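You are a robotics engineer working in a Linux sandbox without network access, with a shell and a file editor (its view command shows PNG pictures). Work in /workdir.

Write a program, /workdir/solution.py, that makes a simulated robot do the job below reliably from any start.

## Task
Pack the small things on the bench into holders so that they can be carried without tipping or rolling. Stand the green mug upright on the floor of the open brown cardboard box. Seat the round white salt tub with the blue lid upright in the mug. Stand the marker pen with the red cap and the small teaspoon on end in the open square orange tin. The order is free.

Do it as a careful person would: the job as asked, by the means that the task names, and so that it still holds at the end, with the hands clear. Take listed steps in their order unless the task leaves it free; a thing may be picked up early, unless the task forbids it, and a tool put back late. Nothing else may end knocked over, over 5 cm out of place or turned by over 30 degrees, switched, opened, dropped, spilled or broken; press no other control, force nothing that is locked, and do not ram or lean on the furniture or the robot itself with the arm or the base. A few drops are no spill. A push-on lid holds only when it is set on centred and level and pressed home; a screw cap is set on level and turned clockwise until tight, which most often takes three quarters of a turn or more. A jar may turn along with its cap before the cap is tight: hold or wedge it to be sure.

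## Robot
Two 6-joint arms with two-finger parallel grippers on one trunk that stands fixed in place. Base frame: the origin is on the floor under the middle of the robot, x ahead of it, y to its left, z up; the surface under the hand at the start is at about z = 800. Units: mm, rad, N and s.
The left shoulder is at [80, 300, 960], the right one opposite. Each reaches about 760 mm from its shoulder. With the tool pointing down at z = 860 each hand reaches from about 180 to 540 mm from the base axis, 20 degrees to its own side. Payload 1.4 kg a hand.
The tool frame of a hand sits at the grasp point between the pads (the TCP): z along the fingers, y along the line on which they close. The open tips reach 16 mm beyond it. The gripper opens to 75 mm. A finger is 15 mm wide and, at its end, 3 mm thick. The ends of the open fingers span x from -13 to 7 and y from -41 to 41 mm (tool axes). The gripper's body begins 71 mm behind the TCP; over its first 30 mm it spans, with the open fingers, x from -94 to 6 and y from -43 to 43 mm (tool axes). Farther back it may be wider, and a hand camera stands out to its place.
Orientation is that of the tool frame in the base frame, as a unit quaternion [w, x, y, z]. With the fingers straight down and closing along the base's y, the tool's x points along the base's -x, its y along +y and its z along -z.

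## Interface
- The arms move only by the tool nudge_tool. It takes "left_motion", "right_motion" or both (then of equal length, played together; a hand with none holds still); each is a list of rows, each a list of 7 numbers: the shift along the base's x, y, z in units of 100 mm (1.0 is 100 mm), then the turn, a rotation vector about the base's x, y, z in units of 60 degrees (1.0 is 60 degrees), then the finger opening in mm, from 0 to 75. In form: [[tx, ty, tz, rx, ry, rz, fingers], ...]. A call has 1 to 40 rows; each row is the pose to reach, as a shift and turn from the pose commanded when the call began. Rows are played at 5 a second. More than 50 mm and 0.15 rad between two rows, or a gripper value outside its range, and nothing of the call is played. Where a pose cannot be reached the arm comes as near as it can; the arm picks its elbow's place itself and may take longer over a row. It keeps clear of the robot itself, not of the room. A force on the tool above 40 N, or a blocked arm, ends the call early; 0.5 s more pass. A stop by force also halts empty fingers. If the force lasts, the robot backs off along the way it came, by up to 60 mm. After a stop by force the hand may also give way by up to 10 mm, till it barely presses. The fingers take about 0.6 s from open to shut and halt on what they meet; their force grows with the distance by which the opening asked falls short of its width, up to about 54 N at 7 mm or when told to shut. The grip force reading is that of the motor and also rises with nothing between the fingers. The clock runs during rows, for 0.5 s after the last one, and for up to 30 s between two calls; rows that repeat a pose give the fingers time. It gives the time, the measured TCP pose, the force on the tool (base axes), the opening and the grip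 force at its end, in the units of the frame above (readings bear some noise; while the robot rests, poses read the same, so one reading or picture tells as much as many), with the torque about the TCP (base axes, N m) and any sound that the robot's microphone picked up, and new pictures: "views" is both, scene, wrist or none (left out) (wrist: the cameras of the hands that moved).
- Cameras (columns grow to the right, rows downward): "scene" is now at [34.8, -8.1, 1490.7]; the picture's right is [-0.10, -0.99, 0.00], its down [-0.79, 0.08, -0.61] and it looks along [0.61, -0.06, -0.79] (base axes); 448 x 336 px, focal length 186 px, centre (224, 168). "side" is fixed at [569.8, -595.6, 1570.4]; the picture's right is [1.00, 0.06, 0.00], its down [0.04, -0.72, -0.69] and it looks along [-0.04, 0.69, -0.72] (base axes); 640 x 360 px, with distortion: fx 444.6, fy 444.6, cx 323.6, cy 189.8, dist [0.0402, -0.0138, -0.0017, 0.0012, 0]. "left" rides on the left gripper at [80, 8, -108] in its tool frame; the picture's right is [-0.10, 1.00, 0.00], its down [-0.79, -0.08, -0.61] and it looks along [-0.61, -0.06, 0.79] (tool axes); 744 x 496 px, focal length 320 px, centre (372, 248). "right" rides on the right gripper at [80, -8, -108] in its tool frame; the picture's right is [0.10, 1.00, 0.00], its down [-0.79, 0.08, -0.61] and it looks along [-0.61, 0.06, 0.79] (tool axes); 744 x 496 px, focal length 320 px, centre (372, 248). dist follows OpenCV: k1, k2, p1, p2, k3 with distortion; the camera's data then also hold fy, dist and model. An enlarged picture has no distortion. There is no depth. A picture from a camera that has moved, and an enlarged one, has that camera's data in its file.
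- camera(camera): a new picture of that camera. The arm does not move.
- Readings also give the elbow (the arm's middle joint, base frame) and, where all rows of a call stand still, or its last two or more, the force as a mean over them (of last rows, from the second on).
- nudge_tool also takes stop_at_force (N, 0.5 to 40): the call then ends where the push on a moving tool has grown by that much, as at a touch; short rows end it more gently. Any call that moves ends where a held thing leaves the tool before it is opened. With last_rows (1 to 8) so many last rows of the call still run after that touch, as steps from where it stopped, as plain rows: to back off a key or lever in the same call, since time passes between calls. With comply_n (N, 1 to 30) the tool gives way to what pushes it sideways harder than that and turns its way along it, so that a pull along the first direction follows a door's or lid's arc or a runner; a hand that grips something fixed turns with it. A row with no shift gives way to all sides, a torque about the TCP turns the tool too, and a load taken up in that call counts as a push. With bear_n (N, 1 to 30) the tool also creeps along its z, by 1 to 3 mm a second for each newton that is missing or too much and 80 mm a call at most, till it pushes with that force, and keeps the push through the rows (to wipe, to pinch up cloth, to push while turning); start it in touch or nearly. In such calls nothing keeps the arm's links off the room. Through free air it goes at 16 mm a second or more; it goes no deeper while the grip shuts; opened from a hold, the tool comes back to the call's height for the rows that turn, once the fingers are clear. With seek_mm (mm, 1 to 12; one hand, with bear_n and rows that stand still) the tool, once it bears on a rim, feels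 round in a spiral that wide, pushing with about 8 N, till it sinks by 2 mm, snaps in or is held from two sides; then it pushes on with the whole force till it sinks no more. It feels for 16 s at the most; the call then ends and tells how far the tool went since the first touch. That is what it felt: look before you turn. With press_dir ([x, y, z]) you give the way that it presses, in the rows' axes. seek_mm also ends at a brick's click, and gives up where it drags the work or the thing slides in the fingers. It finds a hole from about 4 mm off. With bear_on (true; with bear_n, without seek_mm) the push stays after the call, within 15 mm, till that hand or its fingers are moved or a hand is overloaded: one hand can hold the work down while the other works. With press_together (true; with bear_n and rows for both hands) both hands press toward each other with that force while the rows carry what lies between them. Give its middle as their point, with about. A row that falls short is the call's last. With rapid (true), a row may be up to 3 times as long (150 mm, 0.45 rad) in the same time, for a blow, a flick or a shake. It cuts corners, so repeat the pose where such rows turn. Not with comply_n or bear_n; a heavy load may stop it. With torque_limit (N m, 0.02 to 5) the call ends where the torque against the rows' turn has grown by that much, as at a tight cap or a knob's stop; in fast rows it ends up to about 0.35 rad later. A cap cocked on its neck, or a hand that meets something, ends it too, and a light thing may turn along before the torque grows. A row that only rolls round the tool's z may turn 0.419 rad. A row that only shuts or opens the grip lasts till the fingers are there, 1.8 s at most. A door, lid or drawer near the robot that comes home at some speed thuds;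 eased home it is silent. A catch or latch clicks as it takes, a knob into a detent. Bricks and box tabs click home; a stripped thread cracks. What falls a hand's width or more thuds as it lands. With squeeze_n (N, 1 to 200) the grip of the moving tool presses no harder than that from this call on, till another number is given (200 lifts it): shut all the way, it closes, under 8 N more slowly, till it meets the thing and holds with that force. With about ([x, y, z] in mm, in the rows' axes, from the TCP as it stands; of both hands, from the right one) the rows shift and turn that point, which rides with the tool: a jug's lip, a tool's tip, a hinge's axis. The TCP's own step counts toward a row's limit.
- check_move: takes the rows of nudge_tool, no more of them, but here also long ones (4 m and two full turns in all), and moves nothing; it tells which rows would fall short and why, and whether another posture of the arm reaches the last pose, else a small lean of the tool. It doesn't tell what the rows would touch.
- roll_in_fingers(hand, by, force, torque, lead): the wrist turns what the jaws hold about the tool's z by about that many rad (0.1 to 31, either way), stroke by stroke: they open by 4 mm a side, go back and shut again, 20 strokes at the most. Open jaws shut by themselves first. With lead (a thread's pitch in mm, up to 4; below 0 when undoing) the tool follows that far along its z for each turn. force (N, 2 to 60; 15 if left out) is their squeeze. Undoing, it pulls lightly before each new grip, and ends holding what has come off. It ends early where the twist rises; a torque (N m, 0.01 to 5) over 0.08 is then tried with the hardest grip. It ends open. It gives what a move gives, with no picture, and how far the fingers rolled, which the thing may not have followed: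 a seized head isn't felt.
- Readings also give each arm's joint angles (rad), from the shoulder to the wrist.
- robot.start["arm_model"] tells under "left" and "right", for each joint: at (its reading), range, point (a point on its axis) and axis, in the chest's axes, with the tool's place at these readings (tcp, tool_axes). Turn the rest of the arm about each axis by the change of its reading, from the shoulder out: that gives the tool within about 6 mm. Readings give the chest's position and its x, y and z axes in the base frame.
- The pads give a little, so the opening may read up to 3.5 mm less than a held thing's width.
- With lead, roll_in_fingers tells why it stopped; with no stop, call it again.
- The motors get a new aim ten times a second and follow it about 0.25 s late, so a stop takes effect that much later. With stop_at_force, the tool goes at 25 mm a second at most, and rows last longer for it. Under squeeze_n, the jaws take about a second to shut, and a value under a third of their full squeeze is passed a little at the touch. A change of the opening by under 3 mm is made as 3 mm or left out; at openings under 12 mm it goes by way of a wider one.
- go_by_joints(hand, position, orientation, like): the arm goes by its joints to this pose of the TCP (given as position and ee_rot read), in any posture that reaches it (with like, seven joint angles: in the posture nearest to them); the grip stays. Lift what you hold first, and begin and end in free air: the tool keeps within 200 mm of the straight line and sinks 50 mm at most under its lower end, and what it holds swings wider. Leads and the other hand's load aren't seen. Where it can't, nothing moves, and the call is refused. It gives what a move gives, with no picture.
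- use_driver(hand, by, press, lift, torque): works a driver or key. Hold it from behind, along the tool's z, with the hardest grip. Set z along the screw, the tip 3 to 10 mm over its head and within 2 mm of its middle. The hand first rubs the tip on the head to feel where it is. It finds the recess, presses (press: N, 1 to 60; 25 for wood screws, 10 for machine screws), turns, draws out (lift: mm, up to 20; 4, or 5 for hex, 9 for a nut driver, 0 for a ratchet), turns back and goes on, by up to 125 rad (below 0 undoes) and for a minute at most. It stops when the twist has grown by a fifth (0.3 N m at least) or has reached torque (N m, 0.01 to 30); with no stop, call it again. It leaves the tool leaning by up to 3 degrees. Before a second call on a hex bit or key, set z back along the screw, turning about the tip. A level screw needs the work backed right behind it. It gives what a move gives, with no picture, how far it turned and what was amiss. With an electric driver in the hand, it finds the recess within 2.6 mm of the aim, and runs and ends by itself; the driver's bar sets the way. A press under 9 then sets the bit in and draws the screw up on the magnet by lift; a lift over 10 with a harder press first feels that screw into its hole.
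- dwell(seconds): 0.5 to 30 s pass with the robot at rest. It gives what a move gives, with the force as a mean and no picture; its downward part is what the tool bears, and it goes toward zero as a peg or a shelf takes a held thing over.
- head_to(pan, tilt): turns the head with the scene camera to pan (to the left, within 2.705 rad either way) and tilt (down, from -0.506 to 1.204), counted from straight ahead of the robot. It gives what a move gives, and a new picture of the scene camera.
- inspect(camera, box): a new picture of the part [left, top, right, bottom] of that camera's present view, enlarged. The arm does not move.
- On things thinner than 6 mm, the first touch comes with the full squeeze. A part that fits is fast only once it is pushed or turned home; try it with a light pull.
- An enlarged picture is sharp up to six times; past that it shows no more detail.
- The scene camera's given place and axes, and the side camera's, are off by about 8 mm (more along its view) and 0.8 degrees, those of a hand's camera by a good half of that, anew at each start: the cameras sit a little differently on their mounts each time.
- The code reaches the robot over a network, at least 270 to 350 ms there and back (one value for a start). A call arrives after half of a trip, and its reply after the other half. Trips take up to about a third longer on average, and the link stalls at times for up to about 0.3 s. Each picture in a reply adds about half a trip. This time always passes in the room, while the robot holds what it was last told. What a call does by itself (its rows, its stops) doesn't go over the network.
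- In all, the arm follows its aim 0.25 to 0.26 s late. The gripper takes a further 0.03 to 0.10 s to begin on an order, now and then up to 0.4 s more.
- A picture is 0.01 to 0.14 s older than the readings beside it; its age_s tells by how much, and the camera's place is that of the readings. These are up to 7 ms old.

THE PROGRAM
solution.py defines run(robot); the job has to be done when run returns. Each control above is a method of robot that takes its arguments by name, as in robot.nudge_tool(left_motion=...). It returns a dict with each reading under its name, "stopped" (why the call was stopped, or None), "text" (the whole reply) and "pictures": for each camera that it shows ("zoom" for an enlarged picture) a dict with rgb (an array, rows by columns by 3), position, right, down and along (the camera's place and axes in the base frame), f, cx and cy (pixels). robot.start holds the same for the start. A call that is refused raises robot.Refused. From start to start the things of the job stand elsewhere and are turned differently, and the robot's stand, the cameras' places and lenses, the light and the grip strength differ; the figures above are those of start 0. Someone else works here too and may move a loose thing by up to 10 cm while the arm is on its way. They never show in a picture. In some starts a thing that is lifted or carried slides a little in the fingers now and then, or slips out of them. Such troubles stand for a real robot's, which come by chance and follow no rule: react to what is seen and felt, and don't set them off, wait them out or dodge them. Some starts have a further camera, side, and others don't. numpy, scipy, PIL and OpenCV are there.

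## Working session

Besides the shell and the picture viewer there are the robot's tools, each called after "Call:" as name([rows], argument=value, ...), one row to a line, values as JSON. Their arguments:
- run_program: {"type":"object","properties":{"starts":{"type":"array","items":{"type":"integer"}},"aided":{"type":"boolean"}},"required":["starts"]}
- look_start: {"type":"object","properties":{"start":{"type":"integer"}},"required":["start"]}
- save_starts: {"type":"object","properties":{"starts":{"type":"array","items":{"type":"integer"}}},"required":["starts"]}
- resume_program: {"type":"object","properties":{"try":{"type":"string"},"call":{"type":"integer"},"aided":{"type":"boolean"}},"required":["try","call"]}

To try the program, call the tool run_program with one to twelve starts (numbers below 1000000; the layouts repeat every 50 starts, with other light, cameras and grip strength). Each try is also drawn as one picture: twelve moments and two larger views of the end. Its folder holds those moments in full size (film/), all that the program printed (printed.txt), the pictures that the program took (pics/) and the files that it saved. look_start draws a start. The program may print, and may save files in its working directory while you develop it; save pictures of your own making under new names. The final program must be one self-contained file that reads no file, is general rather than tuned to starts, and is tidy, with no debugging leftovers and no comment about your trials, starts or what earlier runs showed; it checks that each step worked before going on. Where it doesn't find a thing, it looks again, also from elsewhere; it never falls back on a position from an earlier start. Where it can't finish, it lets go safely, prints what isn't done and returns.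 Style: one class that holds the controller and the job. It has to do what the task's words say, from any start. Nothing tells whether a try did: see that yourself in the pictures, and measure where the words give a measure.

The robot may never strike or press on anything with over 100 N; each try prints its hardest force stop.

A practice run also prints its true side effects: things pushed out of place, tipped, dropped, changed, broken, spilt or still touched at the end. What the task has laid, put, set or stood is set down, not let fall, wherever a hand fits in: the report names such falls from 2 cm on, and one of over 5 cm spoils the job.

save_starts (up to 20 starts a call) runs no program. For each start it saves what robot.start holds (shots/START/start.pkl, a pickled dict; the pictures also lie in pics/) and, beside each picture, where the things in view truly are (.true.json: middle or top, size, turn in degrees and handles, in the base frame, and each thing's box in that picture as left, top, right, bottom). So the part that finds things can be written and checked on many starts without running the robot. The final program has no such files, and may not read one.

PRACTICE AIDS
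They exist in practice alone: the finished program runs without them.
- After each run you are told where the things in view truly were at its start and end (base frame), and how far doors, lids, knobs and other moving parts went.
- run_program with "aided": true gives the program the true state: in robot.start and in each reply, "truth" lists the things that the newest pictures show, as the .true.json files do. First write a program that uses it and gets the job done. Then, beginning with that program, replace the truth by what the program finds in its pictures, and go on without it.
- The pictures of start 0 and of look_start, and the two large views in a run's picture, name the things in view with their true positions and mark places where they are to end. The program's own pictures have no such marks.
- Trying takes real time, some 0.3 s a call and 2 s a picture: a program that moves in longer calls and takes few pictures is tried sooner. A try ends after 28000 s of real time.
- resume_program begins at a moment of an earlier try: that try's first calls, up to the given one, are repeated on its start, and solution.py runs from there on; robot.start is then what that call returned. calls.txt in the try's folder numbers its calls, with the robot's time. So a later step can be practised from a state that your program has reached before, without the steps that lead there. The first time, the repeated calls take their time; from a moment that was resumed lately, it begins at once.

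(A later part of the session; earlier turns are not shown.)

```bash
cd /workdir/dev && cat src/30_shapes.py src/50_choices.py src/65_look.py src/70_plan.py
```

```text
# ------------------------------------------------------------------------------------ shapes

def loop(radius, height, half=(0, 0)):
    """A level circle, or with half a rectangle that has corners of this radius."""
    ring = heading((np.arange(32) + 0.5) * np.pi / 16)
    return ring * radius + np.sign(ring) * (*np.maximum(np.subtract(half, radius), 0), 0) + height * UP


def drum(*rings):
    """Points of an upright round part, given as (radius, height) pairs."""
    return np.concatenate([loop(*ring) for ring in rings])


def rod(*rings):
    """A round part of the lying pen."""
    return apply(frame(9 * UP) @ turn(LEFT, np.pi / 2), drum(*rings))


def solid(centre, half, radius=0.0, wall=None):
    """An upright prism with rounded corners; with wall it is hollow."""
    return Bunch(centre=np.array(centre), half=np.array(half), radius=radius, wall=wall)


def distance_to(body, points):
    beyond = abs(points - body.centre) - body.half
    x, y, z = beyond[..., 0] + body.radius, beyond[..., 1] + body.radius, beyond[..., 2]

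    def outside(a, b):
        return np.sqrt(np.maximum(a, 0) ** 2 + np.maximum(b, 0) ** 2) + np.minimum(np.maximum(a, b), 0)

    level = outside(x, y) - body.radius
    return outside(level if body.wall is None else np.maximum(level, -level - body.wall), z)


BALL = unit(grid(*[[-1, -0.4, 0.4, 1]] * 3))
MUG_HANDLE = np.array([[38, 0, 79], [54, 0, 80], [66, 0, 71], [71, 0, 55], [66, 0, 38],
                       [54, 0, 26], [38, 0, 21]])
SPOON_EDGE = np.array([[-70, 2.5, 2], [-63, 4.4, 2], [-35, 4, 3], [10, 2.2, 12], [29, 2.2, 13]])

THINGS = {
    "box": Bunch(
        parts=[("card", grid([-85, 85], [-95, 95], [0, 89]))],
        solids=[solid((0, 0, 45), (85, 95, 45), wall=3)], symmetry=2, blob=85, rivals=2),
    "tub": Bunch(
        parts=[("blue", drum((27, 106), (27, 121))), ("grey blue", drum((29.3, 3.5), (29.3, 96), (27, 106)))],
        solids=[solid((0, 0, 61), (29, 29, 61), 29)], symmetry=72, blob=22, rivals=4),
    "tin": Bunch(
        parts=[("dark", loop(14, 113, (35.3, 35.3))),
               ("grey orange card", np.concatenate([loop(10, z, (36, 36)) for z in (2, 91)]))],
        solids=[solid((0, 0, 56.5), (37, 37, 56.5), 10, wall=3)], symmetry=4, blob=25, rivals=20),
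    "mug": Bunch(
        parts=[("grey", loop(38.2, 95.4)), ("green", drum((36, 0), (38.4, 5), (38.4, 94))),
               *[("green", np.concatenate(MUG_HANDLE[i:i + 2, None] + BALL * [5.5, 7, 5.5]))
                 for i in range(6)]],
        solids=[solid((0, 0, 47.5), (39, 39, 47.5), 39, wall=4), solid((58, 0, 50), (19, 7, 36))],
        symmetry=1, blob=25, rivals=14),
    "pen": Bunch(
        parts=[("red", rod((8.9, 21), (8.9, 62), (7, 67.5))), ("grey", rod((8.6, -58), (8.6, 21))),
               ("red", rod((7.5, -66.5), (8.4, -58)))],
        solids=[solid((0, 0, 9), (67.5, 9, 9))], symmetry=1, blob=10, rivals=20),
    "spoon": Bunch(
        parts=[("grey", drum((21, 10.5), (10, 3)) * [1, 0.66, 1] + 49 * AHEAD),
               *[("grey", np.concatenate(SPOON_EDGE[i:i + 3, None] * grid([1], [-1, 1], [1])))
                 for i in (0, 2)]],
        solids=[solid((49, 0, 7), (21, 14.5, 7), 14), solid((-21, 0, 6), (49, 5, 6))],
        symmetry=1, blob=12, rivals=25),
}


FINGER = np.array([[7, 0, 16], [7, 3, 16], [-5, 0, 16], [7, 0, -70], [3, 29, -60], [-80, 0, -66]])
FINGERTIPS = np.array([[5.9, -39.5, 14.0], [5.9, 39.5, 14.0]])
PALM = grid([-94, 7], [-50, 50], [-61, -101])
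HAND_LIMBS = np.array([[-9, -32, -80], [-9, 32, -80], [-78, -32, -80], [-78, 32, -80],
                       [-44, 0, -95], [-44, 0, -166], [5, 0, -115], [65, 0, -120],
                       [89, -8, -120], [89, 8, -120]])
LIMB_RADII = np.array([18, 18, 34, 12, 22, 34, 42, 45])


def corners_of(name, pose):
    return apply(pose, np.concatenate([points for _, points in THINGS[name].parts]))


def bulk_of(name):
    """A lattice of points that fills a thing."""
    points = []
    for body in THINGS[name].solids:
        lattice = body.centre + grid(*(np.linspace(-h, h, int(h / 8) + 2) for h in body.half))
        points.append(lattice[distance_to(body, lattice) < 3])
    return np.concatenate(points)


def distance_to_things(poses, points):
    distance = np.full(points.shape[:-1], np.inf)
    for name, pose in poses.items():
        local = (points - place_of(pose)) @ pose[:3, :3]
        for body in THINGS[name].solids:
            distance = np.minimum(distance, distance_to(body, local))
    return distance


def fingers_at(opening):
    return [(FINGER + opening / 2 * LEFT) * [1, side, 1] for side in (-1, 1)]


def limbs_of(hand, tool):
    """The ends (..., limb, 2, 3) of the capsules that make up a hand and its arm."""
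    arm = solve_arm(hand, tool)
    motor = arm.points[..., 4:5, :] + 62 * arm.axes[..., 4:5, :]
    ends = np.concatenate([apply(tool, HAND_LIMBS), motor, arm.points[..., [4, 3, 2, 2, 1], :]], -2)
    return ends.reshape(ends.shape[:-2] + (-1, 2, 3))


def clearance(hand, tools, opening, obstacles):
    """The room that an arm has at each of these tool poses; fingertips may touch the bench."""
    def spread(first, last, shares):
        return np.concatenate([first + share * (last - first) for share in shares], -2)

    shares = (0, 0.09, 0.2, 0.33, 0.48, 0.65, 0.85)
    fingers = apply(tools, np.vstack([spread(one[:3], one[3:], shares) for one in fingers_at(opening)]))
    limbs = limbs_of(hand, tools)
    balls = spread(limbs[..., :-1, 0, :], limbs[..., :-1, 1, :], (0, 0.33, 0.67, 1))
    room = np.minimum(distance_to_things(obstacles, balls), balls[..., 2] - BENCH)
    return np.min([distance_to_things(obstacles, fingers).min(-1),
                   20 * (fingers[..., 2].min(-1) - BENCH + 2),
                   np.min(room - np.tile(LIMB_RADII[:-1], 4), -1) - 6,
                   np.min(limbs[..., :5, :, 0] - LIMB_RADII[:5, None], (-1, -2)) - TRUNK], axis=0)


def hide(view, points, margin):
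    """Mark what a convex body covers in a picture as not seen."""
    hull = cv2.convexHull(np.clip(project(view, points), -9999, 9999).astype(np.int32))
    cv2.fillConvexPoly(view.seen, hull, 0)
    cv2.polylines(view.seen, [hull], True, 0, 2 * margin)


# ------------------------------------------------------------------------- grasps and places

BOX_FLOOR, MUG_FLOOR, TIN_FLOOR = 4.0, 7.0, 2.0


def by_fingertip(point, yaw, lean):
    """A tool with the lower corners of its fingertips either side of a point."""
    return tool_pose(point, yaw, lean) @ frame(-FINGER[0])


def mug_grasps():
    """Pinches of the wall; the flatter the fingers lie, the less deep they can reach in."""
    at, side, lean = (grid(np.arange(45, 316, 10), [-90, 90], [-20, 0, 15, 28, 40, 50, 58, 66]) * DEG).T
    depth = 42 / np.maximum(np.tan(lean), 1.75)
    half = depth * np.tan(lean) / 2
    point = ((37 - half ** 2 / 140)[:, None] * heading(at) + half[:, None] * heading(at + side)
             + along(UP, 95 - depth))
    return by_fingertip(point, at + side, lean), 2 * lean ** 8


def towing_grasps():
    """Fingertip pinches of the mug's near side or handle, which reach farther but do not lift."""
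    yaw, lean, short = grid(np.r_[-100:101:5, 165:196:5] * DEG, np.r_[62:77:7] * DEG, [12, 17, 22]).T
    body = by_fingertip(78 * UP - short[:, None] * heading(yaw), yaw, lean)
    skew, lean = (grid(np.r_[-45:46:5], np.r_[55:70:7]) * DEG).T
    handle = by_fingertip([69, 0, 60] - 12 * heading(skew), np.pi + skew, lean)
    return np.concatenate([body, handle]), np.concatenate([(short - 12) / 2, 8 * skew ** 2])


def tub_grasps():
    yaw, lean = (grid(np.arange(0, 360, 10), [-20, 0, 15, 28, 38, 46, 54, 62, 70]) * DEG).T
    return tool_pose(108 * UP, yaw, lean), lean ** 2


def flat_grasps(places, costs, gap):
    """Pinches across a lying thing at these places, with the fingertips gap above the bench."""
    index, yaw, lean = grid(range(len(places)), [0, np.pi], np.arange(-35, 61, 7) * DEG).T
    tools = tool_pose(along(AHEAD, np.take(places, index.astype(int))), yaw, lean)
    tips = apply(tools, FINGER[[0, 2]])
    shift = (place_of(tools) - tips.mean(1)) * AHEAD / 2 + along(UP, gap - tips[..., 2].min(1))
    return shifted(tools, shift), np.take(costs, index.astype(int)) + 2 * lean ** 2


def mug_seats():
    x, y, yaw = grid([-27, -14, 0, 14, 27], [-37, -18, 0, 18, 37], np.arange(0, 360, 15) * DEG).T
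    seats = frame(np.column_stack([x, y, BOX_FLOOR + 0 * x])) @ turn(UP, yaw)
    return seats[np.all(abs(apply(seats, MUG_HANDLE)[..., :2]) < [63, 73], axis=(1, 2))]


def tub_seats():
    return frame(MUG_FLOOR * UP) @ turn(UP, np.arange(0, 360, 5) * DEG)


def leaning_seats(ends, reach, tilts):
    """A long thing on either end in the tin, leaning into a corner, reach from the mouth's middle."""
    corner, tilt, roll = (grid([45, 135, 225, 315], tilts, np.arange(0, 360, 15)) * DEG).T
    feet = along(AHEAD, reach - 111 * np.tan(tilt)) + (TIN_FLOOR + 1) * UP
    upright = turn(UP, corner) @ frame(feet) @ turn(LEFT, tilt) @ turn(UP, roll)
    return np.concatenate([upright @ turn(LEFT, -np.arctan2(*(top - foot)[::2])) @ frame(-foot)
                           for foot, top in (ends, ends[::-1])])


PEN_ENDS = np.array([[-67.5, 0, 9], [67.5, 0, 9]])
SPOON_ENDS = np.array([[-70.0, 0, 3], [70.0, 0, 11]])

JOBS = {
    "mug": Bunch(holder="box", grasps=mug_grasps(), seats=mug_seats(),
                 opening=32, squeeze=200, weight=4.4),
    "tub": Bunch(holder="mug", grasps=tub_grasps(), seats=tub_seats(),
                 opening=WIDE_OPEN, squeeze=30, weight=3.0),
    "pen": Bunch(holder="tin", grasps=flat_grasps([-56, 0, 56], [1, 0, 1], 1.5),
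                 seats=leaning_seats(PEN_ENDS, 25, [12, 17]), opening=36, squeeze=30, weight=0.2),
    "spoon": Bunch(holder="tin", grasps=flat_grasps([-58, -20, 52], [1, 0, 2], 0.0),
                   seats=leaning_seats(SPOON_ENDS, 25, [8, 14]), opening=44, squeeze=40, weight=0.2),
}


def rise_from(name, pose, obstacles):
    """How far a thing must go straight up to be well clear of what stands close around it."""
    points = apply(pose, bulk_of(name))
    tops = [corners_of(other, place)[:, 2].max() for other, place in obstacles.items()
            if norm(place_of(pose - place)[:2]) < THINGS[other].solids[0].half[0]]
    return max(max(tops + [BENCH + 17]) + 18 - points[:, 2].min(), 0)


def rests_of(name):
    """The ways in which a thing can rest on the bench."""
    lying = turn(LEFT, np.pi / 2)
    extra = {"tub": [frame(29 * UP) @ lying],
             "mug": [frame(39 * UP) @ lying @ turn(UP, roll * DEG) for roll in (-63, 63)],
             "spoon": [frame(10 * UP) @ turn(LEFT, -3 * DEG) @ turn(AHEAD, np.pi)]}
    return [shifted(rest, BENCH * UP) for rest in [frame(), *extra.get(name, [])]]


    # ---- finding things

    def inside(self, name, pose):
        """Whether a thing at this pose stands in its holder as the job asks."""
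        if name not in JOBS or JOBS[name].holder not in self.poses:
            return False
        holder = self.poses[JOBS[name].holder]
        x, y, _ = abs(place_of(inverse(holder) @ pose))
        if name == "mug":
            return pose[2, 2] > 0.98 and x < 50 and y < 60
        if name == "tub":
            return min(pose[2, 2], holder[2, 2]) > 0.98 and np.hypot(x, y) < 14
        return abs(pose[2, 0]) > 0.7 and max(x, y) < 45

    def fit_resting(self, name, pose, views):
        """Fit a thing that rests on the bench or in its holder."""
        others = self.others(name)
        if name in ("pen", "spoon") and self.inside(name, pose):
            return fit(views, name, pose, others, spread=(8, 8, 2, 0.15, 0.15, 0.5))
        if name in ("mug", "tub") and pose[2, 2] > 0.98:
            floor = BENCH
            if self.inside(name, pose):
                floor = self.poses[JOBS[name].holder][2, 3] + JOBS[name].seats[0, 2, 3]
            pose = frame([*pose[:2, 3], floor]) @ turn(UP, bearing(axis_of(pose, 0)))
        match = fit(views, name, pose, others, reach=max(9, 0.2 * THINGS[name].blob))
        if name == "mug" and pose[2, 2] > 0.98 and match.score > 0.5:
            turned = match.pose @ turn(UP, np.arange(0, 360, 12) * DEG)
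            evidence = [sum(np.sum(2 * trace(view, name, one, others, 5).hits - 1)
                            for view in match.views) for one in turned]
            match = fit(views, name, turned[np.argmax(evidence)], others)
        return match

    def guesses(self, name, views):
        """Batches of poses to try for a thing: where it was, in its holder, then anywhere."""
        if name in self.poses:
            yield [self.poses[name]]
        yield search(views[0], name, rests_of(name)[0])
        if name in ("tub", "pen", "spoon") and JOBS[name].holder in self.poses:
            seats, others = self.seats(name)[0][::5], self.others(name)
            evidence = [sum(np.sum(2 * trace(view, name, seat, others, 7).hits - 1) for view in views)
                        for seat in seats]
            yield seats[np.argsort(evidence)[-6:]]
        for view in views:
            yield [pose for rest in rests_of(name) for pose in search(view, name, rest)]

    def locate(self, names, views, thorough=True):
        """Update the poses of these things from the pictures; returns the names not found."""
        missing = []
        for name in names:
            for batch in islice(self.guesses(name, views), None if thorough else 1):
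                matches = [self.fit_resting(name, pose, views) for pose in batch]
                print('  locate', name, [(place_of(m.pose), round(bearing(axis_of(m.pose, 0)) / DEG), round(m.score, 2), round(m.shown, 2)) for m in sorted(matches, key=lambda m: -m.score)[:2]])  #DBG
                matches = [match for match in matches if match.score > 0.62]
                if matches:
                    self.poses[name] = max(matches, key=lambda match: match.evidence).pose
                    break
            else:
                missing.append(name)
        return missing

    def survey(self):
        """Park both hands and find all things afresh with the head camera and both hand cameras."""
        for hand in SIDE:
            self.park(hand)
        missing = [name for name in THINGS if name != "spoon" or not self.spoon_stowed]
        if all(name in self.poses for name in missing):
            area = np.concatenate([corners_of(*thing) for thing in self.poses.items()])
            missing = self.locate(missing, [self.close_view(one, area) for one in self.cameras], False)
        if missing:
            views = [self.close_view(camera, WORK_AREA) for camera in self.cameras]
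            missing, self.overview = self.locate(missing, views), views[0]
            self.dump(views, 'survey')  #DBG
        for name in missing:
            self.poses.pop(name, None)

    def look_around(self, name):
        """Search for a thing with the hand cameras from above the bench."""
        for hand, side in SIDE.items():
            for x, y, yaw, lean in ((400, 330, 0, 15), (380, 80, -45, 15), (580, 300, 0, 42),
                                    (550, 70, -25, 42)):
                self.travel(hand, tool_pose([x, side * y, BENCH + 205], side * yaw * DEG, lean * DEG))
                if not self.locate([name], [self.place(self.snap(hand))]):
                    self.park(hand)
                    return
            self.park(hand)
        raise RuntimeError(f"the {name} is nowhere to be seen")

    # ---- planning

    def handling_costs(self, hand, name, poses, grasps, least_slack=3):
        """How awkward each grasp is for taking or leaving a thing at each pose; inf if it can't."""
        obstacles = self.others(name)
        rise = rise_from(name, poses[0], obstacles) * UP
        costs = np.full((len(poses), len(grasps)), np.inf)
        pairs = self.random.permutation(costs.size)[:60000]
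        tools = poses[pairs // len(grasps)] @ grasps[pairs % len(grasps)]
        for shift, most in ((0 * rise, None), (rise, 4000)):
            near = np.flatnonzero(solve_arm(hand, shifted(tools, shift)).slack > -22)[:most]
            if not len(near):
                return costs
            pairs, tools = pairs[near], tools[near]
        stages = np.array([tools, backed_off(tools, LOOK_BACK), shifted(tools, rise)])
        arm = solve_arm(hand, self.as_read(hand, stages, rounds=1))
        slack = arm.slack.min(0)
        room = clearance(hand, stages[:2], JOBS[name].opening, obstacles).min(0)
        cost = ((np.maximum(30 - slack, 0) / 11) ** 2 + (np.maximum(18 - room, 0) / 6) ** 2
                + arm.angles[0, :, 4:] ** 2 @ [2, 0.4])
        costs.flat[pairs] = np.where((slack > least_slack) & (room > 1.5), cost, np.inf)
        return costs

    def seats(self, name):
        """The poses in which a thing counts as packed, and a cost for crowding its neighbours."""
        holder = JOBS[name].holder
        base = self.poses[holder]
        seats = frame(place_of(base)) @ turn(UP, bearing(axis_of(base, 0))) @ JOBS[name].seats
        neighbours = {other: pose for other, pose in self.others(name).items() if other != holder}
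        room = distance_to_things(neighbours, apply(seats, bulk_of(name))).min(1)
        return seats, (np.maximum(12 - room, 0) / 5) ** 2

    def free_spots(self, name):
        """Poses on bare bench within easy reach, where a thing can be left for a better grasp."""
        spots = grid(np.arange(300, 620, 35), np.arange(-385, 386, 35), [BENCH])
        around = project(self.overview, spots[:, None] + drum((30, 0), (60, 0), (85, 0)))
        bare = sample(colour_map(self.overview, "wood card"), around).mean(1)
        room = distance_to_things(self.others(name), spots + 10 * UP)
        costs = 40 * (1 - bare) + (np.maximum(110 - room, 0) / 12) ** 2
        poses = frame(spots[costs < 8])[:, None] @ turn(UP, np.arange(0, 360, 15) * DEG)
        return np.concatenate(poses), np.repeat(costs[costs < 8], poses.shape[1])

    def best_move(self, name, goals, goal_costs):
        """The cheapest hand and grasp to bring a thing to one of the goals."""
        grasps, grasp_costs = JOBS[name].grasps
        moves = []
        for hand in SIDE:
            take = grasp_costs + self.handling_costs(hand, name, self.poses[name][None], grasps)[0]
            order = np.argsort(take)[:max(np.isfinite(take).sum(), 1)]
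            leave = self.handling_costs(hand, name, goals, grasps[order]) + goal_costs[:, None]
            total = take[order] + leave.min(0)
            moves.append(Bunch(hand=hand, grasp=grasps[order[total.argmin()]], cost=total.min(),
                               spots=None))
        return min(moves, key=lambda move: move.cost)

    def plan(self, name):
        """A move straight into the holder, or else to a spot from which that is easy."""
        seats, seat_costs = self.seats(name)
        direct = self.best_move(name, seats, seat_costs)
        if direct.cost < 12:
            return direct
        grasps, grasp_costs = JOBS[name].grasps
        spots, spot_costs = self.free_spots(name)
        onward = 40 + norm(place_of(spots) - [400, 0, BENCH]) / 30
        for hand in SIDE:
            leave = self.handling_costs(hand, name, seats, grasps) + seat_costs[:, None]
            finish = grasp_costs + leave.min(0)
            order = np.argsort(finish)[:40]
            take = self.handling_costs(hand, name, spots, grasps[order])
            onward = np.minimum(onward, np.min(take + finish[order], axis=1))
        relay = self.best_move(name, spots, spot_costs + onward + 5)
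        relay.spots = spots, spot_costs + onward
        return direct if direct.cost <= relay.cost else relay

    def plan_tow(self):
        """The hand, grasp and pull that bring the mug nearer."""
        pose, (grasps, grasp_costs), options = self.poses["mug"], towing_grasps(), []
        for hand in SIDE:
            swerve, length = grid(np.r_[-45:46:15] * DEG, [45, 65, 85]).T
            pulls = length[:, None] * heading(bearing(arm_base(hand) - place_of(pose)) + swerve)
            ends = shifted(pose, pulls)
            room = distance_to_things(self.others("mug"), apply(ends, bulk_of("mug"))).min(1)
            costs = (grasp_costs + self.handling_costs(hand, "mug", pose[None], grasps, least_slack=-6)
                     + self.handling_costs(hand, "mug", ends, grasps)
                     + (np.maximum(25 - room, 0) - length * np.cos(swerve) / 10)[:, None])
            end, grasp = np.unravel_index(costs.argmin(), costs.shape)
            options.append((costs.min(), hand, grasps[grasp], pulls[end]))
        cost, *choice = min(options, key=lambda option: option[0])
        if cost == np.inf:
            raise RuntimeError("no hand can get at the mug")
        return choice
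```

```bash
cd /workdir/dev && cat src/80_job.py wrap.py src/40_finding.py
```

```text
    # ---- handling

    def grip(self, hand, name, grasp, opening):
        """Close in on a thing by sight and shut the fingers on it."""
        state, pose = self.hands[hand], self.poses[name]
        state.opening = opening
        self.travel(hand, backed_off(pose @ grasp, LOOK_BACK))
        for distance in (32, 0, 0):
            view = self.place(self.snap(hand))
            if distance:
                self.anchor(view)
            match = fit([view], name, pose, self.others(name), (10, 10, 2, 0, 0, 0.1), reach=12)
            print('  take look', step_to(match.pose, pose) * [1, 1, 1, 57, 57, 57], round(match.score, 2), round(match.filled, 2), round(match.shown, 2))  #DBG
            self.dump([view], 'take', {name: match.pose})  #DBG
            if match.score < 0.3 or match.filled < 0.65:
                raise RuntimeError(f"the {name} is not where it was")
            pose = match.pose
            self.slide(hand, backed_off(pose @ grasp, distance))
            self.settle(hand, backed_off(pose @ grasp, distance))
        self.set_fingers(hand, 0, squeeze_n=JOBS[name].squeeze)
        print('  grip', self.state[hand + '_width'], self.state[hand + '_grasp_force'], self.state[hand + '_contact_force'], self.shortfall(hand, pose @ grasp)[:3])  #DBG
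        if not self.pinching(hand):
            raise RuntimeError(f"the fingers missed the {name}")
        state.held, state.grip = name, inverse(pose) @ self.tool(hand)
        del self.poses[name]

    def pinching(self, hand):
        return self.hands[hand].opening == 0 and self.state[hand + "_width"] > 1.5

    def held_pose(self, hand):
        return self.tool(hand) @ inverse(self.hands[hand].grip)

    def lift(self, hand):
        """Take up the held thing's weight and raise it clear."""
        state = self.hands[hand]
        lifted = shifted(self.tool(hand), rise_from(state.held, self.held_pose(hand), self.poses) * UP)
        if not state.load:
            state.load = JOBS[state.held].weight
            self.nudge(hand, along(self.brace(hand, self.reading(hand)), [0.3, 0.6, 1]))
        self.slide(hand, lifted)
        self.settle(hand, lifted, 5)
        self.check_grip(hand, [self.place(self.snap(hand))])

    def check_grip(self, hand, views):
        """See how the held thing sits in the fingers now."""
        state, tool = self.hands[hand], self.tool(hand)
        pose = tool @ inverse(state.grip)
        match = fit(views, state.held, pose, self.poses, (6, 3, 6, 0.06, 0.15, 0.06), tool, 12)
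        print('  in hand', step_to(inverse(tool) @ match.pose @ state.grip, frame()) * [1, 1, 1, 57, 57, 57], round(match.score, 2), round(match.filled, 2), [round(t.share, 2) for t in match.traces], self.state[hand + '_width'])  #DBG
        self.dump(match.views, 'held', {**self.poses, state.held: match.pose})  #DBG
        if match.filled < 0.5 or not self.pinching(hand):
            raise RuntimeError(f"the {state.held} does not show in the hand")
        state.grip = inverse(match.pose) @ tool

    def lower(self, hand, goal):
        """Go down to a pose in short steps till the held thing stands; returns the height left."""
        stalled = 0
        for _ in range(40):
            step, before = self.shortfall(hand, goal), self.tool(hand)
            if step[2] > 8 or stalled > (8 if step[2] > -4 else 30):
                break
            drop = np.clip(-step[2] / 2, 5, 11)
            step = np.clip(0.7 * step, -MOST, MOST)
            step[2] = -drop
            self.nudge(hand, [step / 2, step])
            sunk = (before - self.tool(hand))[2, 3]
            stalled = stalled + drop if sunk < 0.25 * drop else 0
            print('    lower', self.shortfall(hand, goal) * [1, 1, 1, 57, 57, 57], round(drop, 1), round(sunk, 1), self.state[hand + '_contact_force'])  #DBG
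        return -self.shortfall(hand, goal)[2]

    def release(self, hand):
        """Hand the weight over, open the fingers and draw back."""
        state = self.hands[hand]
        self.nudge(hand, along(self.brace(hand, self.reading(hand)), [-0.25, -0.5, -0.7]))
        print('  unloaded', place_of(self.tool(hand)))  #DBG
        self.poses[state.held] = self.held_pose(hand)
        self.set_fingers(hand, min(self.state[hand + "_width"] + 20, WIDE_OPEN))
        print('  opened', place_of(self.tool(hand)))  #DBG
        state.held, state.load = None, 0.0
        self.slide(hand, backed_off(self.tool(hand), LOOK_BACK))

    def put(self, hand, spots=None):
        """Set the held thing down in its holder, or on one of the given spots."""
        state = self.hands[hand]
        name, holder = state.held, JOBS[state.held].holder
        goals, costs = spots or self.seats(name)
        costs = costs + self.handling_costs(hand, name, goals, state.grip[None])[:, 0]
        print('  put cost', costs.min())  #DBG
        if costs.min() == np.inf:
            raise RuntimeError(f"the {name} cannot be set down as it is held")
        goal = goals[costs.argmin()]
        rise = rise_from(name, goal, self.poses) * UP
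        self.travel(hand, shifted(goal, rise + 8 * UP) @ state.grip)
        for _ in range(3):
            self.settle(hand, shifted(goal, rise) @ state.grip)
            area = np.concatenate(corners_of(name, shifted(goal, along(rise, [0.3, 1]))))
            views = before = [self.close_view(camera, area) for camera in ("scene", OTHER[hand])]
            if not spots:
                match = fit(views, holder, self.poses[holder], self.others(holder), reach=12)
                print('  holder', step_to(match.pose, self.poses[holder]) * [1, 1, 1, 57, 57, 57], round(match.score, 2), [round(t.share, 2) for t in match.traces], [a.centre - b.centre for a, b in zip(match.views, views)])  #DBG
                if match.score < 0.55:
                    self.find_again(hand, holder)
                goal = shifted(goal, place_of(match.pose - self.poses[holder]))
                self.poses[holder], views = match.pose, match.views
                for view in views:
                    view.doubt = 0.5
            self.check_grip(hand, views + [self.place(self.snap(hand))])
            if norm(self.shortfall(hand, shifted(goal, rise) @ state.grip)[:3]) < 6:
                break
        left = self.lower(hand, goal @ state.grip)
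        if left > 15:
            raise RuntimeError(f"the {name} is caught on its way down")
        self.release(hand)
        if name == "spoon" and not spots:
            self.park(hand)
            above_rim = apply(self.poses["tin"], drum((40, 116), (45, 130)))
            change = [changed_area(view, self.close_view(view.camera, area), above_rim) for view in before]
            print('  change', np.array(change))  #DBG
            self.spoon_stowed = max(change) > 25

    def find_again(self, hand, holder):
        """Find a holder that is not where it was, along with what stands in or around it."""
        near = self.poses[holder][:3, 3] + grid([-190, 190], [-190, 190], [0, 100])
        views = [self.close_view(camera, near) for camera in ("scene", OTHER[hand])]
        self.locate([name for name in self.poses if name != "spoon"], views)
        self.dump(views, 'survey')  #DBG
        raise RuntimeError(f"the {holder} is not where it was")

    def tow_mug(self):
        """Draw a mug that is too far off to lift across the bench toward the robot."""
        hand, grasp, pull = self.plan_tow()
        print('TOW', hand, place_of(grasp), _angles(self.poses['mug'] @ grasp), pull, 'call', len(self.robot.log))  #DBG
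        self.grip(hand, "mug", grasp, WIDE_OPEN)
        goal = shifted(self.tool(hand), pull)
        self.slide(hand, shifted(self.tool(hand), 25 * UP), 6)
        self.slide(hand, shifted(self.tool(hand), pull), 6)
        self.dump([self.place(self.snap(hand))], 'tow')  #DBG
        self.lower(hand, goal)
        self.release(hand)

    def transfer(self, name):
        """Bring a thing into its holder, or a step nearer to that."""
        for needed in (name, JOBS[name].holder):
            if needed not in self.poses:
                self.look_around(needed)
        move = self.plan(name)
        if name == "mug" and move.cost > 25:
            return self.tow_mug()
        if move.cost == np.inf:
            raise RuntimeError(f"no hand can get at the {name}")
        hand = move.hand
        print('MOVE', name, move.hand, round(move.cost, 1), 'relay' if move.spots else '', place_of(move.grasp), _angles(self.poses[name] @ move.grasp), 'call', len(self.robot.log))  #DBG
        self.grip(hand, name, move.grasp, JOBS[name].opening)
        for last in (False, False, True):
            self.lift(hand)
            try:
                return self.put(hand, move.spots)
            except RuntimeError as trouble:
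                if last or not self.pinching(hand):
                    raise
                print(f"Trying again: {trouble}.")

    def let_go(self, hand):
        """After trouble: set down what the hand still holds, and bring the hand up."""
        state = self.hands[hand]
        self.call("dwell", seconds=1.5)
        if state.held and self.pinching(hand):
            try:
                self.put(hand, self.free_spots(state.held))
            except RuntimeError:
                if state.held:
                    self.lower(hand, shifted(self.tool(hand), (BENCH + 25 - self.tool(hand)[2, 3]) * UP))
                    self.release(hand)
        state.held, state.load = None, 0.0
        if self.tool(hand)[2, 3] < BENCH + 150:
            self.slide(hand, backed_off(self.tool(hand), LOOK_BACK))

    # ---- the whole job

    def done(self, name):
        if name == "spoon":
            return self.spoon_stowed and "tin" in self.poses
        return name in self.poses and self.inside(name, self.poses[name])

    def pack(self):
        self.calibrate()
        tries = dict.fromkeys(JOBS, 0)
        while True:
            self.survey()
            pending = [name for name in JOBS if not self.done(name) and tries[name] < MOST_TRIES
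                       and (name != "tub" or self.done("mug"))]
            if not pending:
                return
            name = min(pending, key=lambda name: tries[name] // 3)
            tries[name] += 1
            try:
                self.transfer(name)
            except (RuntimeError, self.robot.Refused) as trouble:
                print(f"Trouble: {trouble}.")
                for hand in SIDE:
                    self.let_go(hand)

    def run(self):
        try:
            self.pack()
        except (RuntimeError, self.robot.Refused) as trouble:
            print(f"Giving up: {trouble}.")
        undone = [f"the {name} is not in the {job.holder}" for name, job in JOBS.items()
                  if not self.done(name)]
        print("Not done: " + "; ".join(undone) + "." if undone else "All is packed.")


def run(robot):
    Packer(robot).run()


# DEV WRAPPER
import pickle as _pk, sys as _sys, time as _time, traceback as _tb
_run = globals().get("run")
class _Proxy:
    def __init__(s, robot):
        s._r = robot; s.start = robot.start; s.Refused = robot.Refused; s.log = [('start', {}, s._pack(robot.start))]
    def _pack(s, o):
        o = dict(o)
        if o.get('pictures'):
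            o['pictures'] = {c: dict(p, rgb=cv2.imencode('.png', np.asarray(p['rgb'], np.uint8))[1]) for c, p in o['pictures'].items()}
        return o
    def __getattr__(s, n):
        def f(**k):
            try: o = getattr(s._r, n)(**k)
            except s.Refused as e:
                s.log.append((n, k, str(e))); raise
            s.log.append((n, k, s._pack(o)))
            if o.get('stopped') or 'out of reach' in o['text']: print('!!', len(s.log) - 1, o.get('stopped'), [l[:160] for l in o['text'].split('\n') if 'out of reach' in l])
            return o
        return f
def run(robot):
    np.set_printoptions(precision=1, suppress=True, linewidth=200)
    p = _Proxy(robot); so = _sys.stdout; _sys.stdout = out = open('out.txt', 'w'); t = _time.process_time()
    try: _run(p)
    except Exception: _tb.print_exc(file=out); print('CRASH', _tb.format_exc()[-90:], file=so)
    finally:
        print('cpu', _time.process_time() - t); _sys.stdout = so; out.close(); _pk.dump(p.log, open('log.pkl', 'wb'))
def _angles(p):
    c=axis_of(p,1);return '%.0f/%.0f/%.0f'%(wrap(bearing(c)-np.pi/2)/DEG,np.arctan2(-p[2,0],-p[2,2])/DEG,np.arcsin(c[2])/DEG)
def _dump(self, views, tag, poses=None):
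    for v in views:
        im = np.ascontiguousarray((v.rgb * (0.6 + 0.4 * v.seen[..., None]) + 40 * (1 - v.seen[..., None]))[..., ::-1]).astype(np.uint8)
        for n, p in (poses or self.poses).items():
            for _, pts, _ in outline(v, n, p):
                for q in project(v, pts):
                    if abs(q).max() < 5000: cv2.circle(im, (int(round(q[0])), int(round(q[1]))), 1 if tag == 'survey' else 0, (0, 255, 255), -1)
        cv2.imwrite(f'v{len(self.robot.log):04d}_{tag}_{v.camera}.jpg', im)
Packer.dump = _dump
# ---------------------------------------------------------------------------- finding things

COLOURS = {"wood": (0, 0), "card": (0.075, 0.095), "orange": (0.38, 0.42), "red": (0.62, -0.17),
           "green": (-0.24, 0.13), "blue": (-0.36, -0.56), "grey": (-0.115, -0.19)}
EDGE = np.array([[1, 2, 3, 4, 0, -4, -3, -2, -1]]) / 10


def colour_map(view, colours):
    """How dark a picture is, or where it has one of the named colours, judged against the wood."""
    if not view.colours:
        tone = shades(blur(view.rgb, 0.9)) - view.wood
        known = np.array(list(COLOURS.values()), np.float32)
        nearest = np.argmax(tone[..., :2] @ known.T - dot(known, known) / 2, -1)
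        view.colours.update(nearest=nearest.astype(np.uint8), tone=tone,
                            dark=np.clip(0.4 - tone[..., 2], 0, 2))
    if colours not in view.colours:
        wanted = np.isin(list(COLOURS), colours.split()).astype(np.float32)
        view.colours[colours] = blur(wanted[view.colours["nearest"]], 0.8)
    return view.colours[colours]


def outline(view, name, pose):
    """Where colour edges of a thing should show: (colours, points, outward pixel directions)."""
    hulls, edges = [], []
    mirroring = name == "spoon" and abs(pose[2, 2]) < 0.9
    for colours, points in THINGS[name].parts:
        is_mouth, points = np.ptp(points[:, 2]) == 0, apply(pose, points)
        if is_mouth and unit(place_of(view.pose) - points.mean(0)) @ axis_of(pose, 2) < 0.04:
            continue
        pixels = project(view, points)
        order = cv2.convexHull(pixels.astype(np.float32), returnPoints=False)[:, 0]
        order = np.append(order, order[0])
        normals = unit(np.diff(pixels[order], axis=0))[:, ::-1] * [1, -1]
        hulls.append(Bunch(colours=" ".join(COLOURS) if mirroring else colours, corners=points[order], normals=normals,
                           offsets=dot(normals, pixels[order[1:]]),
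                           depth=norm(points.mean(0) - place_of(view.pose))))
    for hull in hulls:
        lengths = np.append(0, np.cumsum(norm(np.diff(hull.corners, axis=0)) + 1e-6))
        at = np.interp(np.arange(0, lengths[-1], 3.0), lengths, np.arange(len(lengths)))
        side = at.astype(int)
        points = hull.corners[side] + np.diff(hull.corners, axis=0)[side] * (at - side)[:, None]
        pixels, normals = project(view, points), hull.normals[side]
        shown = np.ones(len(points), bool)
        for other in hulls:
            alike = other.colours == hull.colours
            if other is not hull and (alike or other.depth < hull.depth):
                probes = pixels + normals * view.f / hull.depth * (1.5 if alike else -3)
                shown &= np.max(probes @ other.normals.T - other.offsets, axis=1) > 0
        if shown.any():
            edges.append((hull.colours, points[shown], normals[shown]))
    return edges


def trace(view, name, pose, others, reach):
    """Look across a thing's expected outline, up to reach mm each way, for its true edges."""
    edges = outline(view, name, pose)
    colours = np.concatenate([[colours] * len(points) for colours, points, _ in edges])
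    points, normals = (np.concatenate([edge[i] for edge in edges]) for i in (1, 2))
    rays = place_of(view.pose) - points
    scale = view.f / np.maximum(-rays @ axis_of(view.pose, 2), 1)
    offsets = np.arange(-reach - 3, reach + 3.1, 0.5)
    pixels = project(view, points)
    lines = pixels[:, None] + (normals * scale[:, None])[:, None] * offsets[:, None]
    profiles = np.zeros(lines.shape[:2], np.float32)
    for kind in set(colours):
        profiles[colours == kind] = sample(colour_map(view, kind), lines[colours == kind])
    seen = cv2.erode(sample(view.seen, lines), np.ones((1, 9))) > 0.99
    within, beyond = (cv2.filter2D(profiles, -1, np.maximum(side * EDGE, 0)) for side in (1, -1))
    contrast = norm(cv2.filter2D(sample(view.colours["tone"], lines), -1, EDGE))
    contrast *= contrast == cv2.dilate(contrast, np.ones((1, 7)))
    steps = (within - beyond) * seen
    faint = np.clip(within * beyond, 0, 1) * 0.6 * contrast / (contrast + 0.08) * seen
    best = np.argmax(np.maximum(steps, faint) * np.maximum(1 - 0.5 * (offsets / reach) ** 2, 0), 1)
    way = points[:, None] + unit(rays)[:, None] * np.arange(6, 220, 5.0)[:, None]
    middle = len(offsets) // 2
    shown = seen[:, middle] & (distance_to_things(others, way).min(1) > 2)
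    found = np.flatnonzero(shown), best[shown]
    return Bunch(points=apply(inverse(pose), points[shown]), targets=lines[found],
                 normals=(normals / scale[:, None])[shown], share=shown.mean(),
                 sharpness=np.clip(2 * np.maximum(steps, faint)[found] - 0.3, 0, 1),
                 hits=np.clip(2 * steps[shown, middle - 4:middle + 5].max(1, initial=0) - 0.3, 0, 1),
                 filled=np.minimum(within[shown, middle - 2], 1))


def fit(views, name, pose, others, spread=(30, 30, 0, 0, 0, 0.5), pivot=None, reach=8):
    """Move a thing to its edges, as freely as spread allows in the pivot's frame.

    Each picture may shift by its doubt as well.  The score is the share of the visible outline
    that shows where it should, and the evidence is the count of hits less that of misses.
    """
    pivot = frame(place_of(pose)) if pivot is None else pivot
    local, state = inverse(pivot) @ pose, np.zeros(6 + 2 * len(views))
    give = [view.doubt * view.f / norm(place_of(pose - view.pose)) for view in views]

    def unpack(values):
        moved = [Bunch(**{**vars(view), "centre": view.centre + size * shift})
                 for view, size, shift in zip(views, give, values[6:].reshape(-1, 2))]
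        return pivot @ nudged(frame(), values[:6] * spread) @ local, moved

    def misfit(step):
        guess, moved = unpack(state + step)
        return np.concatenate([dot(project(view, apply(guess, one.points)) - one.targets, one.normals)
                               for view, one in zip(moved, traces)])

    for limit in (reach, reach, reach / 2 + 1, 4, 3, 3):
        pose, moved = unpack(state)
        traces = [trace(view, name, pose, others, limit) for view in moved]
        sharpness = np.concatenate([one.sharpness for one in traces])
        value, slopes = slopes_of(misfit, np.full(len(state), 1e-3))
        step = 0 * state
        for _ in range(4):
            weighted = slopes.T * sharpness / (1 + (3 * (value + slopes @ step) / limit) ** 2) / 20
            step = np.linalg.solve(weighted @ slopes + np.eye(len(state)), -weighted @ value - state)
        state = state + step
    hits = np.concatenate([one.hits for one in traces])
    shown = sum(one.share for one in traces)
    return Bunch(pose=pose, views=moved, shown=shown, evidence=np.sum(2 * hits - 1),
                 traces=traces,  #DBG
                 filled=sum(one.filled.sum() for one in traces) / (len(hits) + 1e-9),
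                 score=hits.sum() / (len(hits) + 1e-9) * min(shown / 0.2, 1))


def changed_area(before, after, points):
    """The area in mm2 where two like pictures differ, in front of a convex zone."""
    zone = Bunch(**{**vars(after), "seen": np.ones_like(after.seen)})
    hide(zone, points, 1)
    old, new = (np.log(blur(view.rgb, 1.0) + 20) for view in (before, after))
    both = before.seen * after.seen > 0
    new -= np.median((new - old)[both], axis=0)
    near = np.ones((3, 3))
    change = np.maximum(new - cv2.dilate(old, near), cv2.erode(old, near) - new).max(-1)
    pixel = norm(points.mean(0) - place_of(after.pose)) / after.f
    return np.sum((change > 0.15) & both & (zone.seen == 0)) * pixel ** 2


def search(view, name, rest):
    """Likely poses, by one picture, of a thing that rests in the given way anywhere on the bench."""
    thing, guesses = THINGS[name], []
    colours, key = thing.parts[0]
    middle = apply(rest, key).mean(0)
    spots = map_points()[::3, ::3] + (middle[2] - BENCH) * UP
    plan = sample(colour_map(view, colours) * view.seen, project(view, spots))
    blobs = blur(plan, thing.blob / 5) - blur(plan, thing.blob / 2)
    peaks = (blobs == cv2.dilate(blobs, np.ones((7, 7)))) & (blobs > 0.1)
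    wobble = grid(*[np.linspace(-0.4, 0.4, 5) * thing.blob] * 2, [0])
    yaws = turn(UP, np.arange(0, 360 / thing.symmetry if rest[2, 2] > 0.9 else 360, 5) * DEG)

    def contrast(pose):
        gap, steps = 0.2 * thing.blob * view.f / norm(place_of(pose - view.pose)), []
        for kind, points, normals in outline(view, name, pose):
            pixels, image = project(view, points + wobble[:, None]), colour_map(view, kind)
            steps.append(sample(image, pixels - gap * normals) - sample(image, pixels + gap * normals))
        return np.clip(np.concatenate(steps, axis=1), 0, 1).mean(1)

    for spot in spots[peaks][np.argsort(-blobs[peaks])[:thing.rivals]]:
        poses = frame(spot) @ yaws @ shifted(rest, -middle)
        table = np.array([contrast(pose) for pose in poses])
        scores, poses = table.max(1), shifted(poses, wobble[table.argmax(1)])
        best = (scores >= np.roll(scores, 1)) & (scores >= np.roll(scores, -1)) & (scores > 0.2)
        guesses += zip(scores[best], poses[best])
    return [pose for _, pose in sorted(guesses, key=lambda guess: -guess[0])[:4]]
```

```bash
cd /workdir/dev && cat > sum.py <<'E'
import sys,glob,re
for d in sorted(glob.glob(f'/workdir/runs/{sys.argv[1]}_*'),key=lambda x:int(x.split('start')[1])):
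    o=[];far=0
    try: lines=open(d+'/out.txt').read().split('\n')
    except Exception: print(d,'no out');continue
    for l in lines:
        l=l.strip()
        if l.startswith('!!') and ' None [' in l: far+=1;continue
        if l.startswith(('MOVE','TOW')): l=re.sub(r'\[.*?\]','',l).replace('MOVE ','').replace('left','L').replace('right','R').replace('call ','@');l=re.sub(' +',' ',l).replace('/-0 ',' ').replace('/0 @',' @')
        elif l.startswith(('!!','Trouble','Trying','Giving','Not done','All is','change')) or 'Error' in l: l=l[:100]
        else: continue
        if far: o.append(f'FAR{far}');far=0
        o.append(l)
    s=' | '.join(o)
    print(d.split('start')[1]+':',s if len(s)<1300 else s[:900]+' ..... '+s[-300:])
E
cat > show.sh <<'E'
#!/bin/sh
cat /workdir/runs/$1/out.txt | grep -v '^ *[~F]' | sed 's/array//g; s/np.float[0-9]*//g; s/[()]//g; s/  */ /g; s/\[ /[/g; s/None \[.*/FAR/' | cut -c1-170
E
./show.sh 012_start0 | grep -v locate | head -70
```

```text
heights [7.1 4.3 6.6]
left mount [-1.3 2.8 0.8] unmatched []
park anchor True
right mount [-5.8 -3.4 4.5] unmatched []
park anchor True
MOVE mug left 12.8 [-33. 11.9 89.2] -46/66/0 call 68
 take look [1. -2.4 0.9 0. 0. -0.8] 0.56 1.0 0.45
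 take look [4.6 -1.9 1.1 0. 0. -0.6] 0.96 0.91 0.59
 take look [6.7 -1. -0.3 0. 0. 2.5] 0.95 0.82 0.6
!! 78 FAR
 grip 11.8 53.9 [0.6, -0.5, 1.2] [-1. -1.9 -0.6]
!! 84 FAR
!! 86 FAR
!! 87 FAR
!! 88 FAR
!! 89 FAR
 in hand [1.4 1.1 2.4 -0.1 -4.3 -0.4] 0.93 0.81 [0.55] 9.6
 put cost 0.3103831217274582
!! 94 stopped in row 1 left hand: the arm was blocked; the commanded pose is now the measured one []
Trying again: the left arm was stopped stopped in row 1 left hand: the arm was blocked; the commanded pose is now the measured one.
 in hand [-1.9 0.6 -0.9 -0.1 -0.2 -0.2] 0.94 0.85 [0.55] 9.6
 put cost 0.44530116143346
 holder [-0.8 0.9 0. 0. 0. 0.4] 0.84 [0.55, 1.0] [[-0., 0.], [0.8, 0.7]]
 in hand [6.6 1.7 -7.3 -1.6 0.7 -1.9] 0.85 0.85 [0.16, 0.88, 0.4] 9.6
!! 108 stopped in row 1 left hand: the arm was blocked; the commanded pose is now the measured one []
Trying again: the left arm was stopped stopped in row 1 left hand: the arm was blocked; the commanded pose is now the measured one.
 in hand [-7.3 -1.5 6. 0.5 -2.9 1.3] 0.95 0.87 [0.55] 9.6
 put cost 0.6130941886392453
!! 111 FAR
!! 112 FAR
!! 113 FAR
!! 114 FAR
!! 115 FAR
!! 116 FAR
 holder [-0.1 0. 0. 0. 0. 0. ] 0.85 [0.52, 1.0] [[-0., 0.], [1.1, 0.8]]
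 in hand [7.5 1.4 -7.3 -0.6 2.6 -1.4] 0.86 0.86 [0.15, 0.88, 0.39] 9.6
!! 120 FAR
!! 121 FAR
!! 122 FAR
!! 123 FAR
!! 124 FAR
 holder [0. -0. 0. 0. 0. 0.] 0.85 [0.52, 1.0] [[-0., 0.], [1. , 0.8]]
 in hand [1.6 -0. -0.2 0.3 -0.3 0. ] 0.85 0.85 [0.15, 0.89, 0.4] 9.6
!! 128 FAR
!! 129 FAR
!! 130 FAR
!! 131 FAR
!! 132 FAR
 holder [-0.1 -0. 0. 0. 0. 0. ] 0.85 [0.53, 1.0] [[-0., 0.], [1.1, 0.8]]
 in hand [0.1 -0.1 -0.2 0.2 -0.1 0.1] 0.85 0.84 [0.15, 0.89, 0.4] 9.6
!! 136 FAR
 lower [-3.5 7. -121.5 0.8 -5.9 0.2] 11.0 -1.5 [5.3, -0.9, 1.9]
!! 137 FAR
 lower [-4.8 6.3 -118.6 0.8 -6.1 0.2] 11.0 2.8 [8.8, -1.6, 3.4]
!! 138 FAR
 lower [-6.1 6.9 -114.6 0.8 -6.3 0.2] 11.0 3.9 [-2.7, 0.1, -5.0]
!! 139 FAR
 lower [-6.3 5.9 -114.5 0.8 -6.3 0.2] 11.0 0.1 [0.3, -0.4, -3.6]
!! 140 FAR
 lower [-6.3 5.9 -114.5 0.8 -6.3 0.2] 11.0 0.0 [-1.1, -0.3, -3.2]
!! 141 FAR
 lower [-7.1 5.4 -112. 0.7 -6.6 0.1] 11.0 2.4 [-3.9, 0.3, -7.6]
Trouble: the mug is caught on its way down.
 put cost 0.0011836304127711248
!! 143 FAR
!! 144 FAR
!! 145 FAR
!! 146 FAR
!! 147 FAR
!! 148 FAR
```

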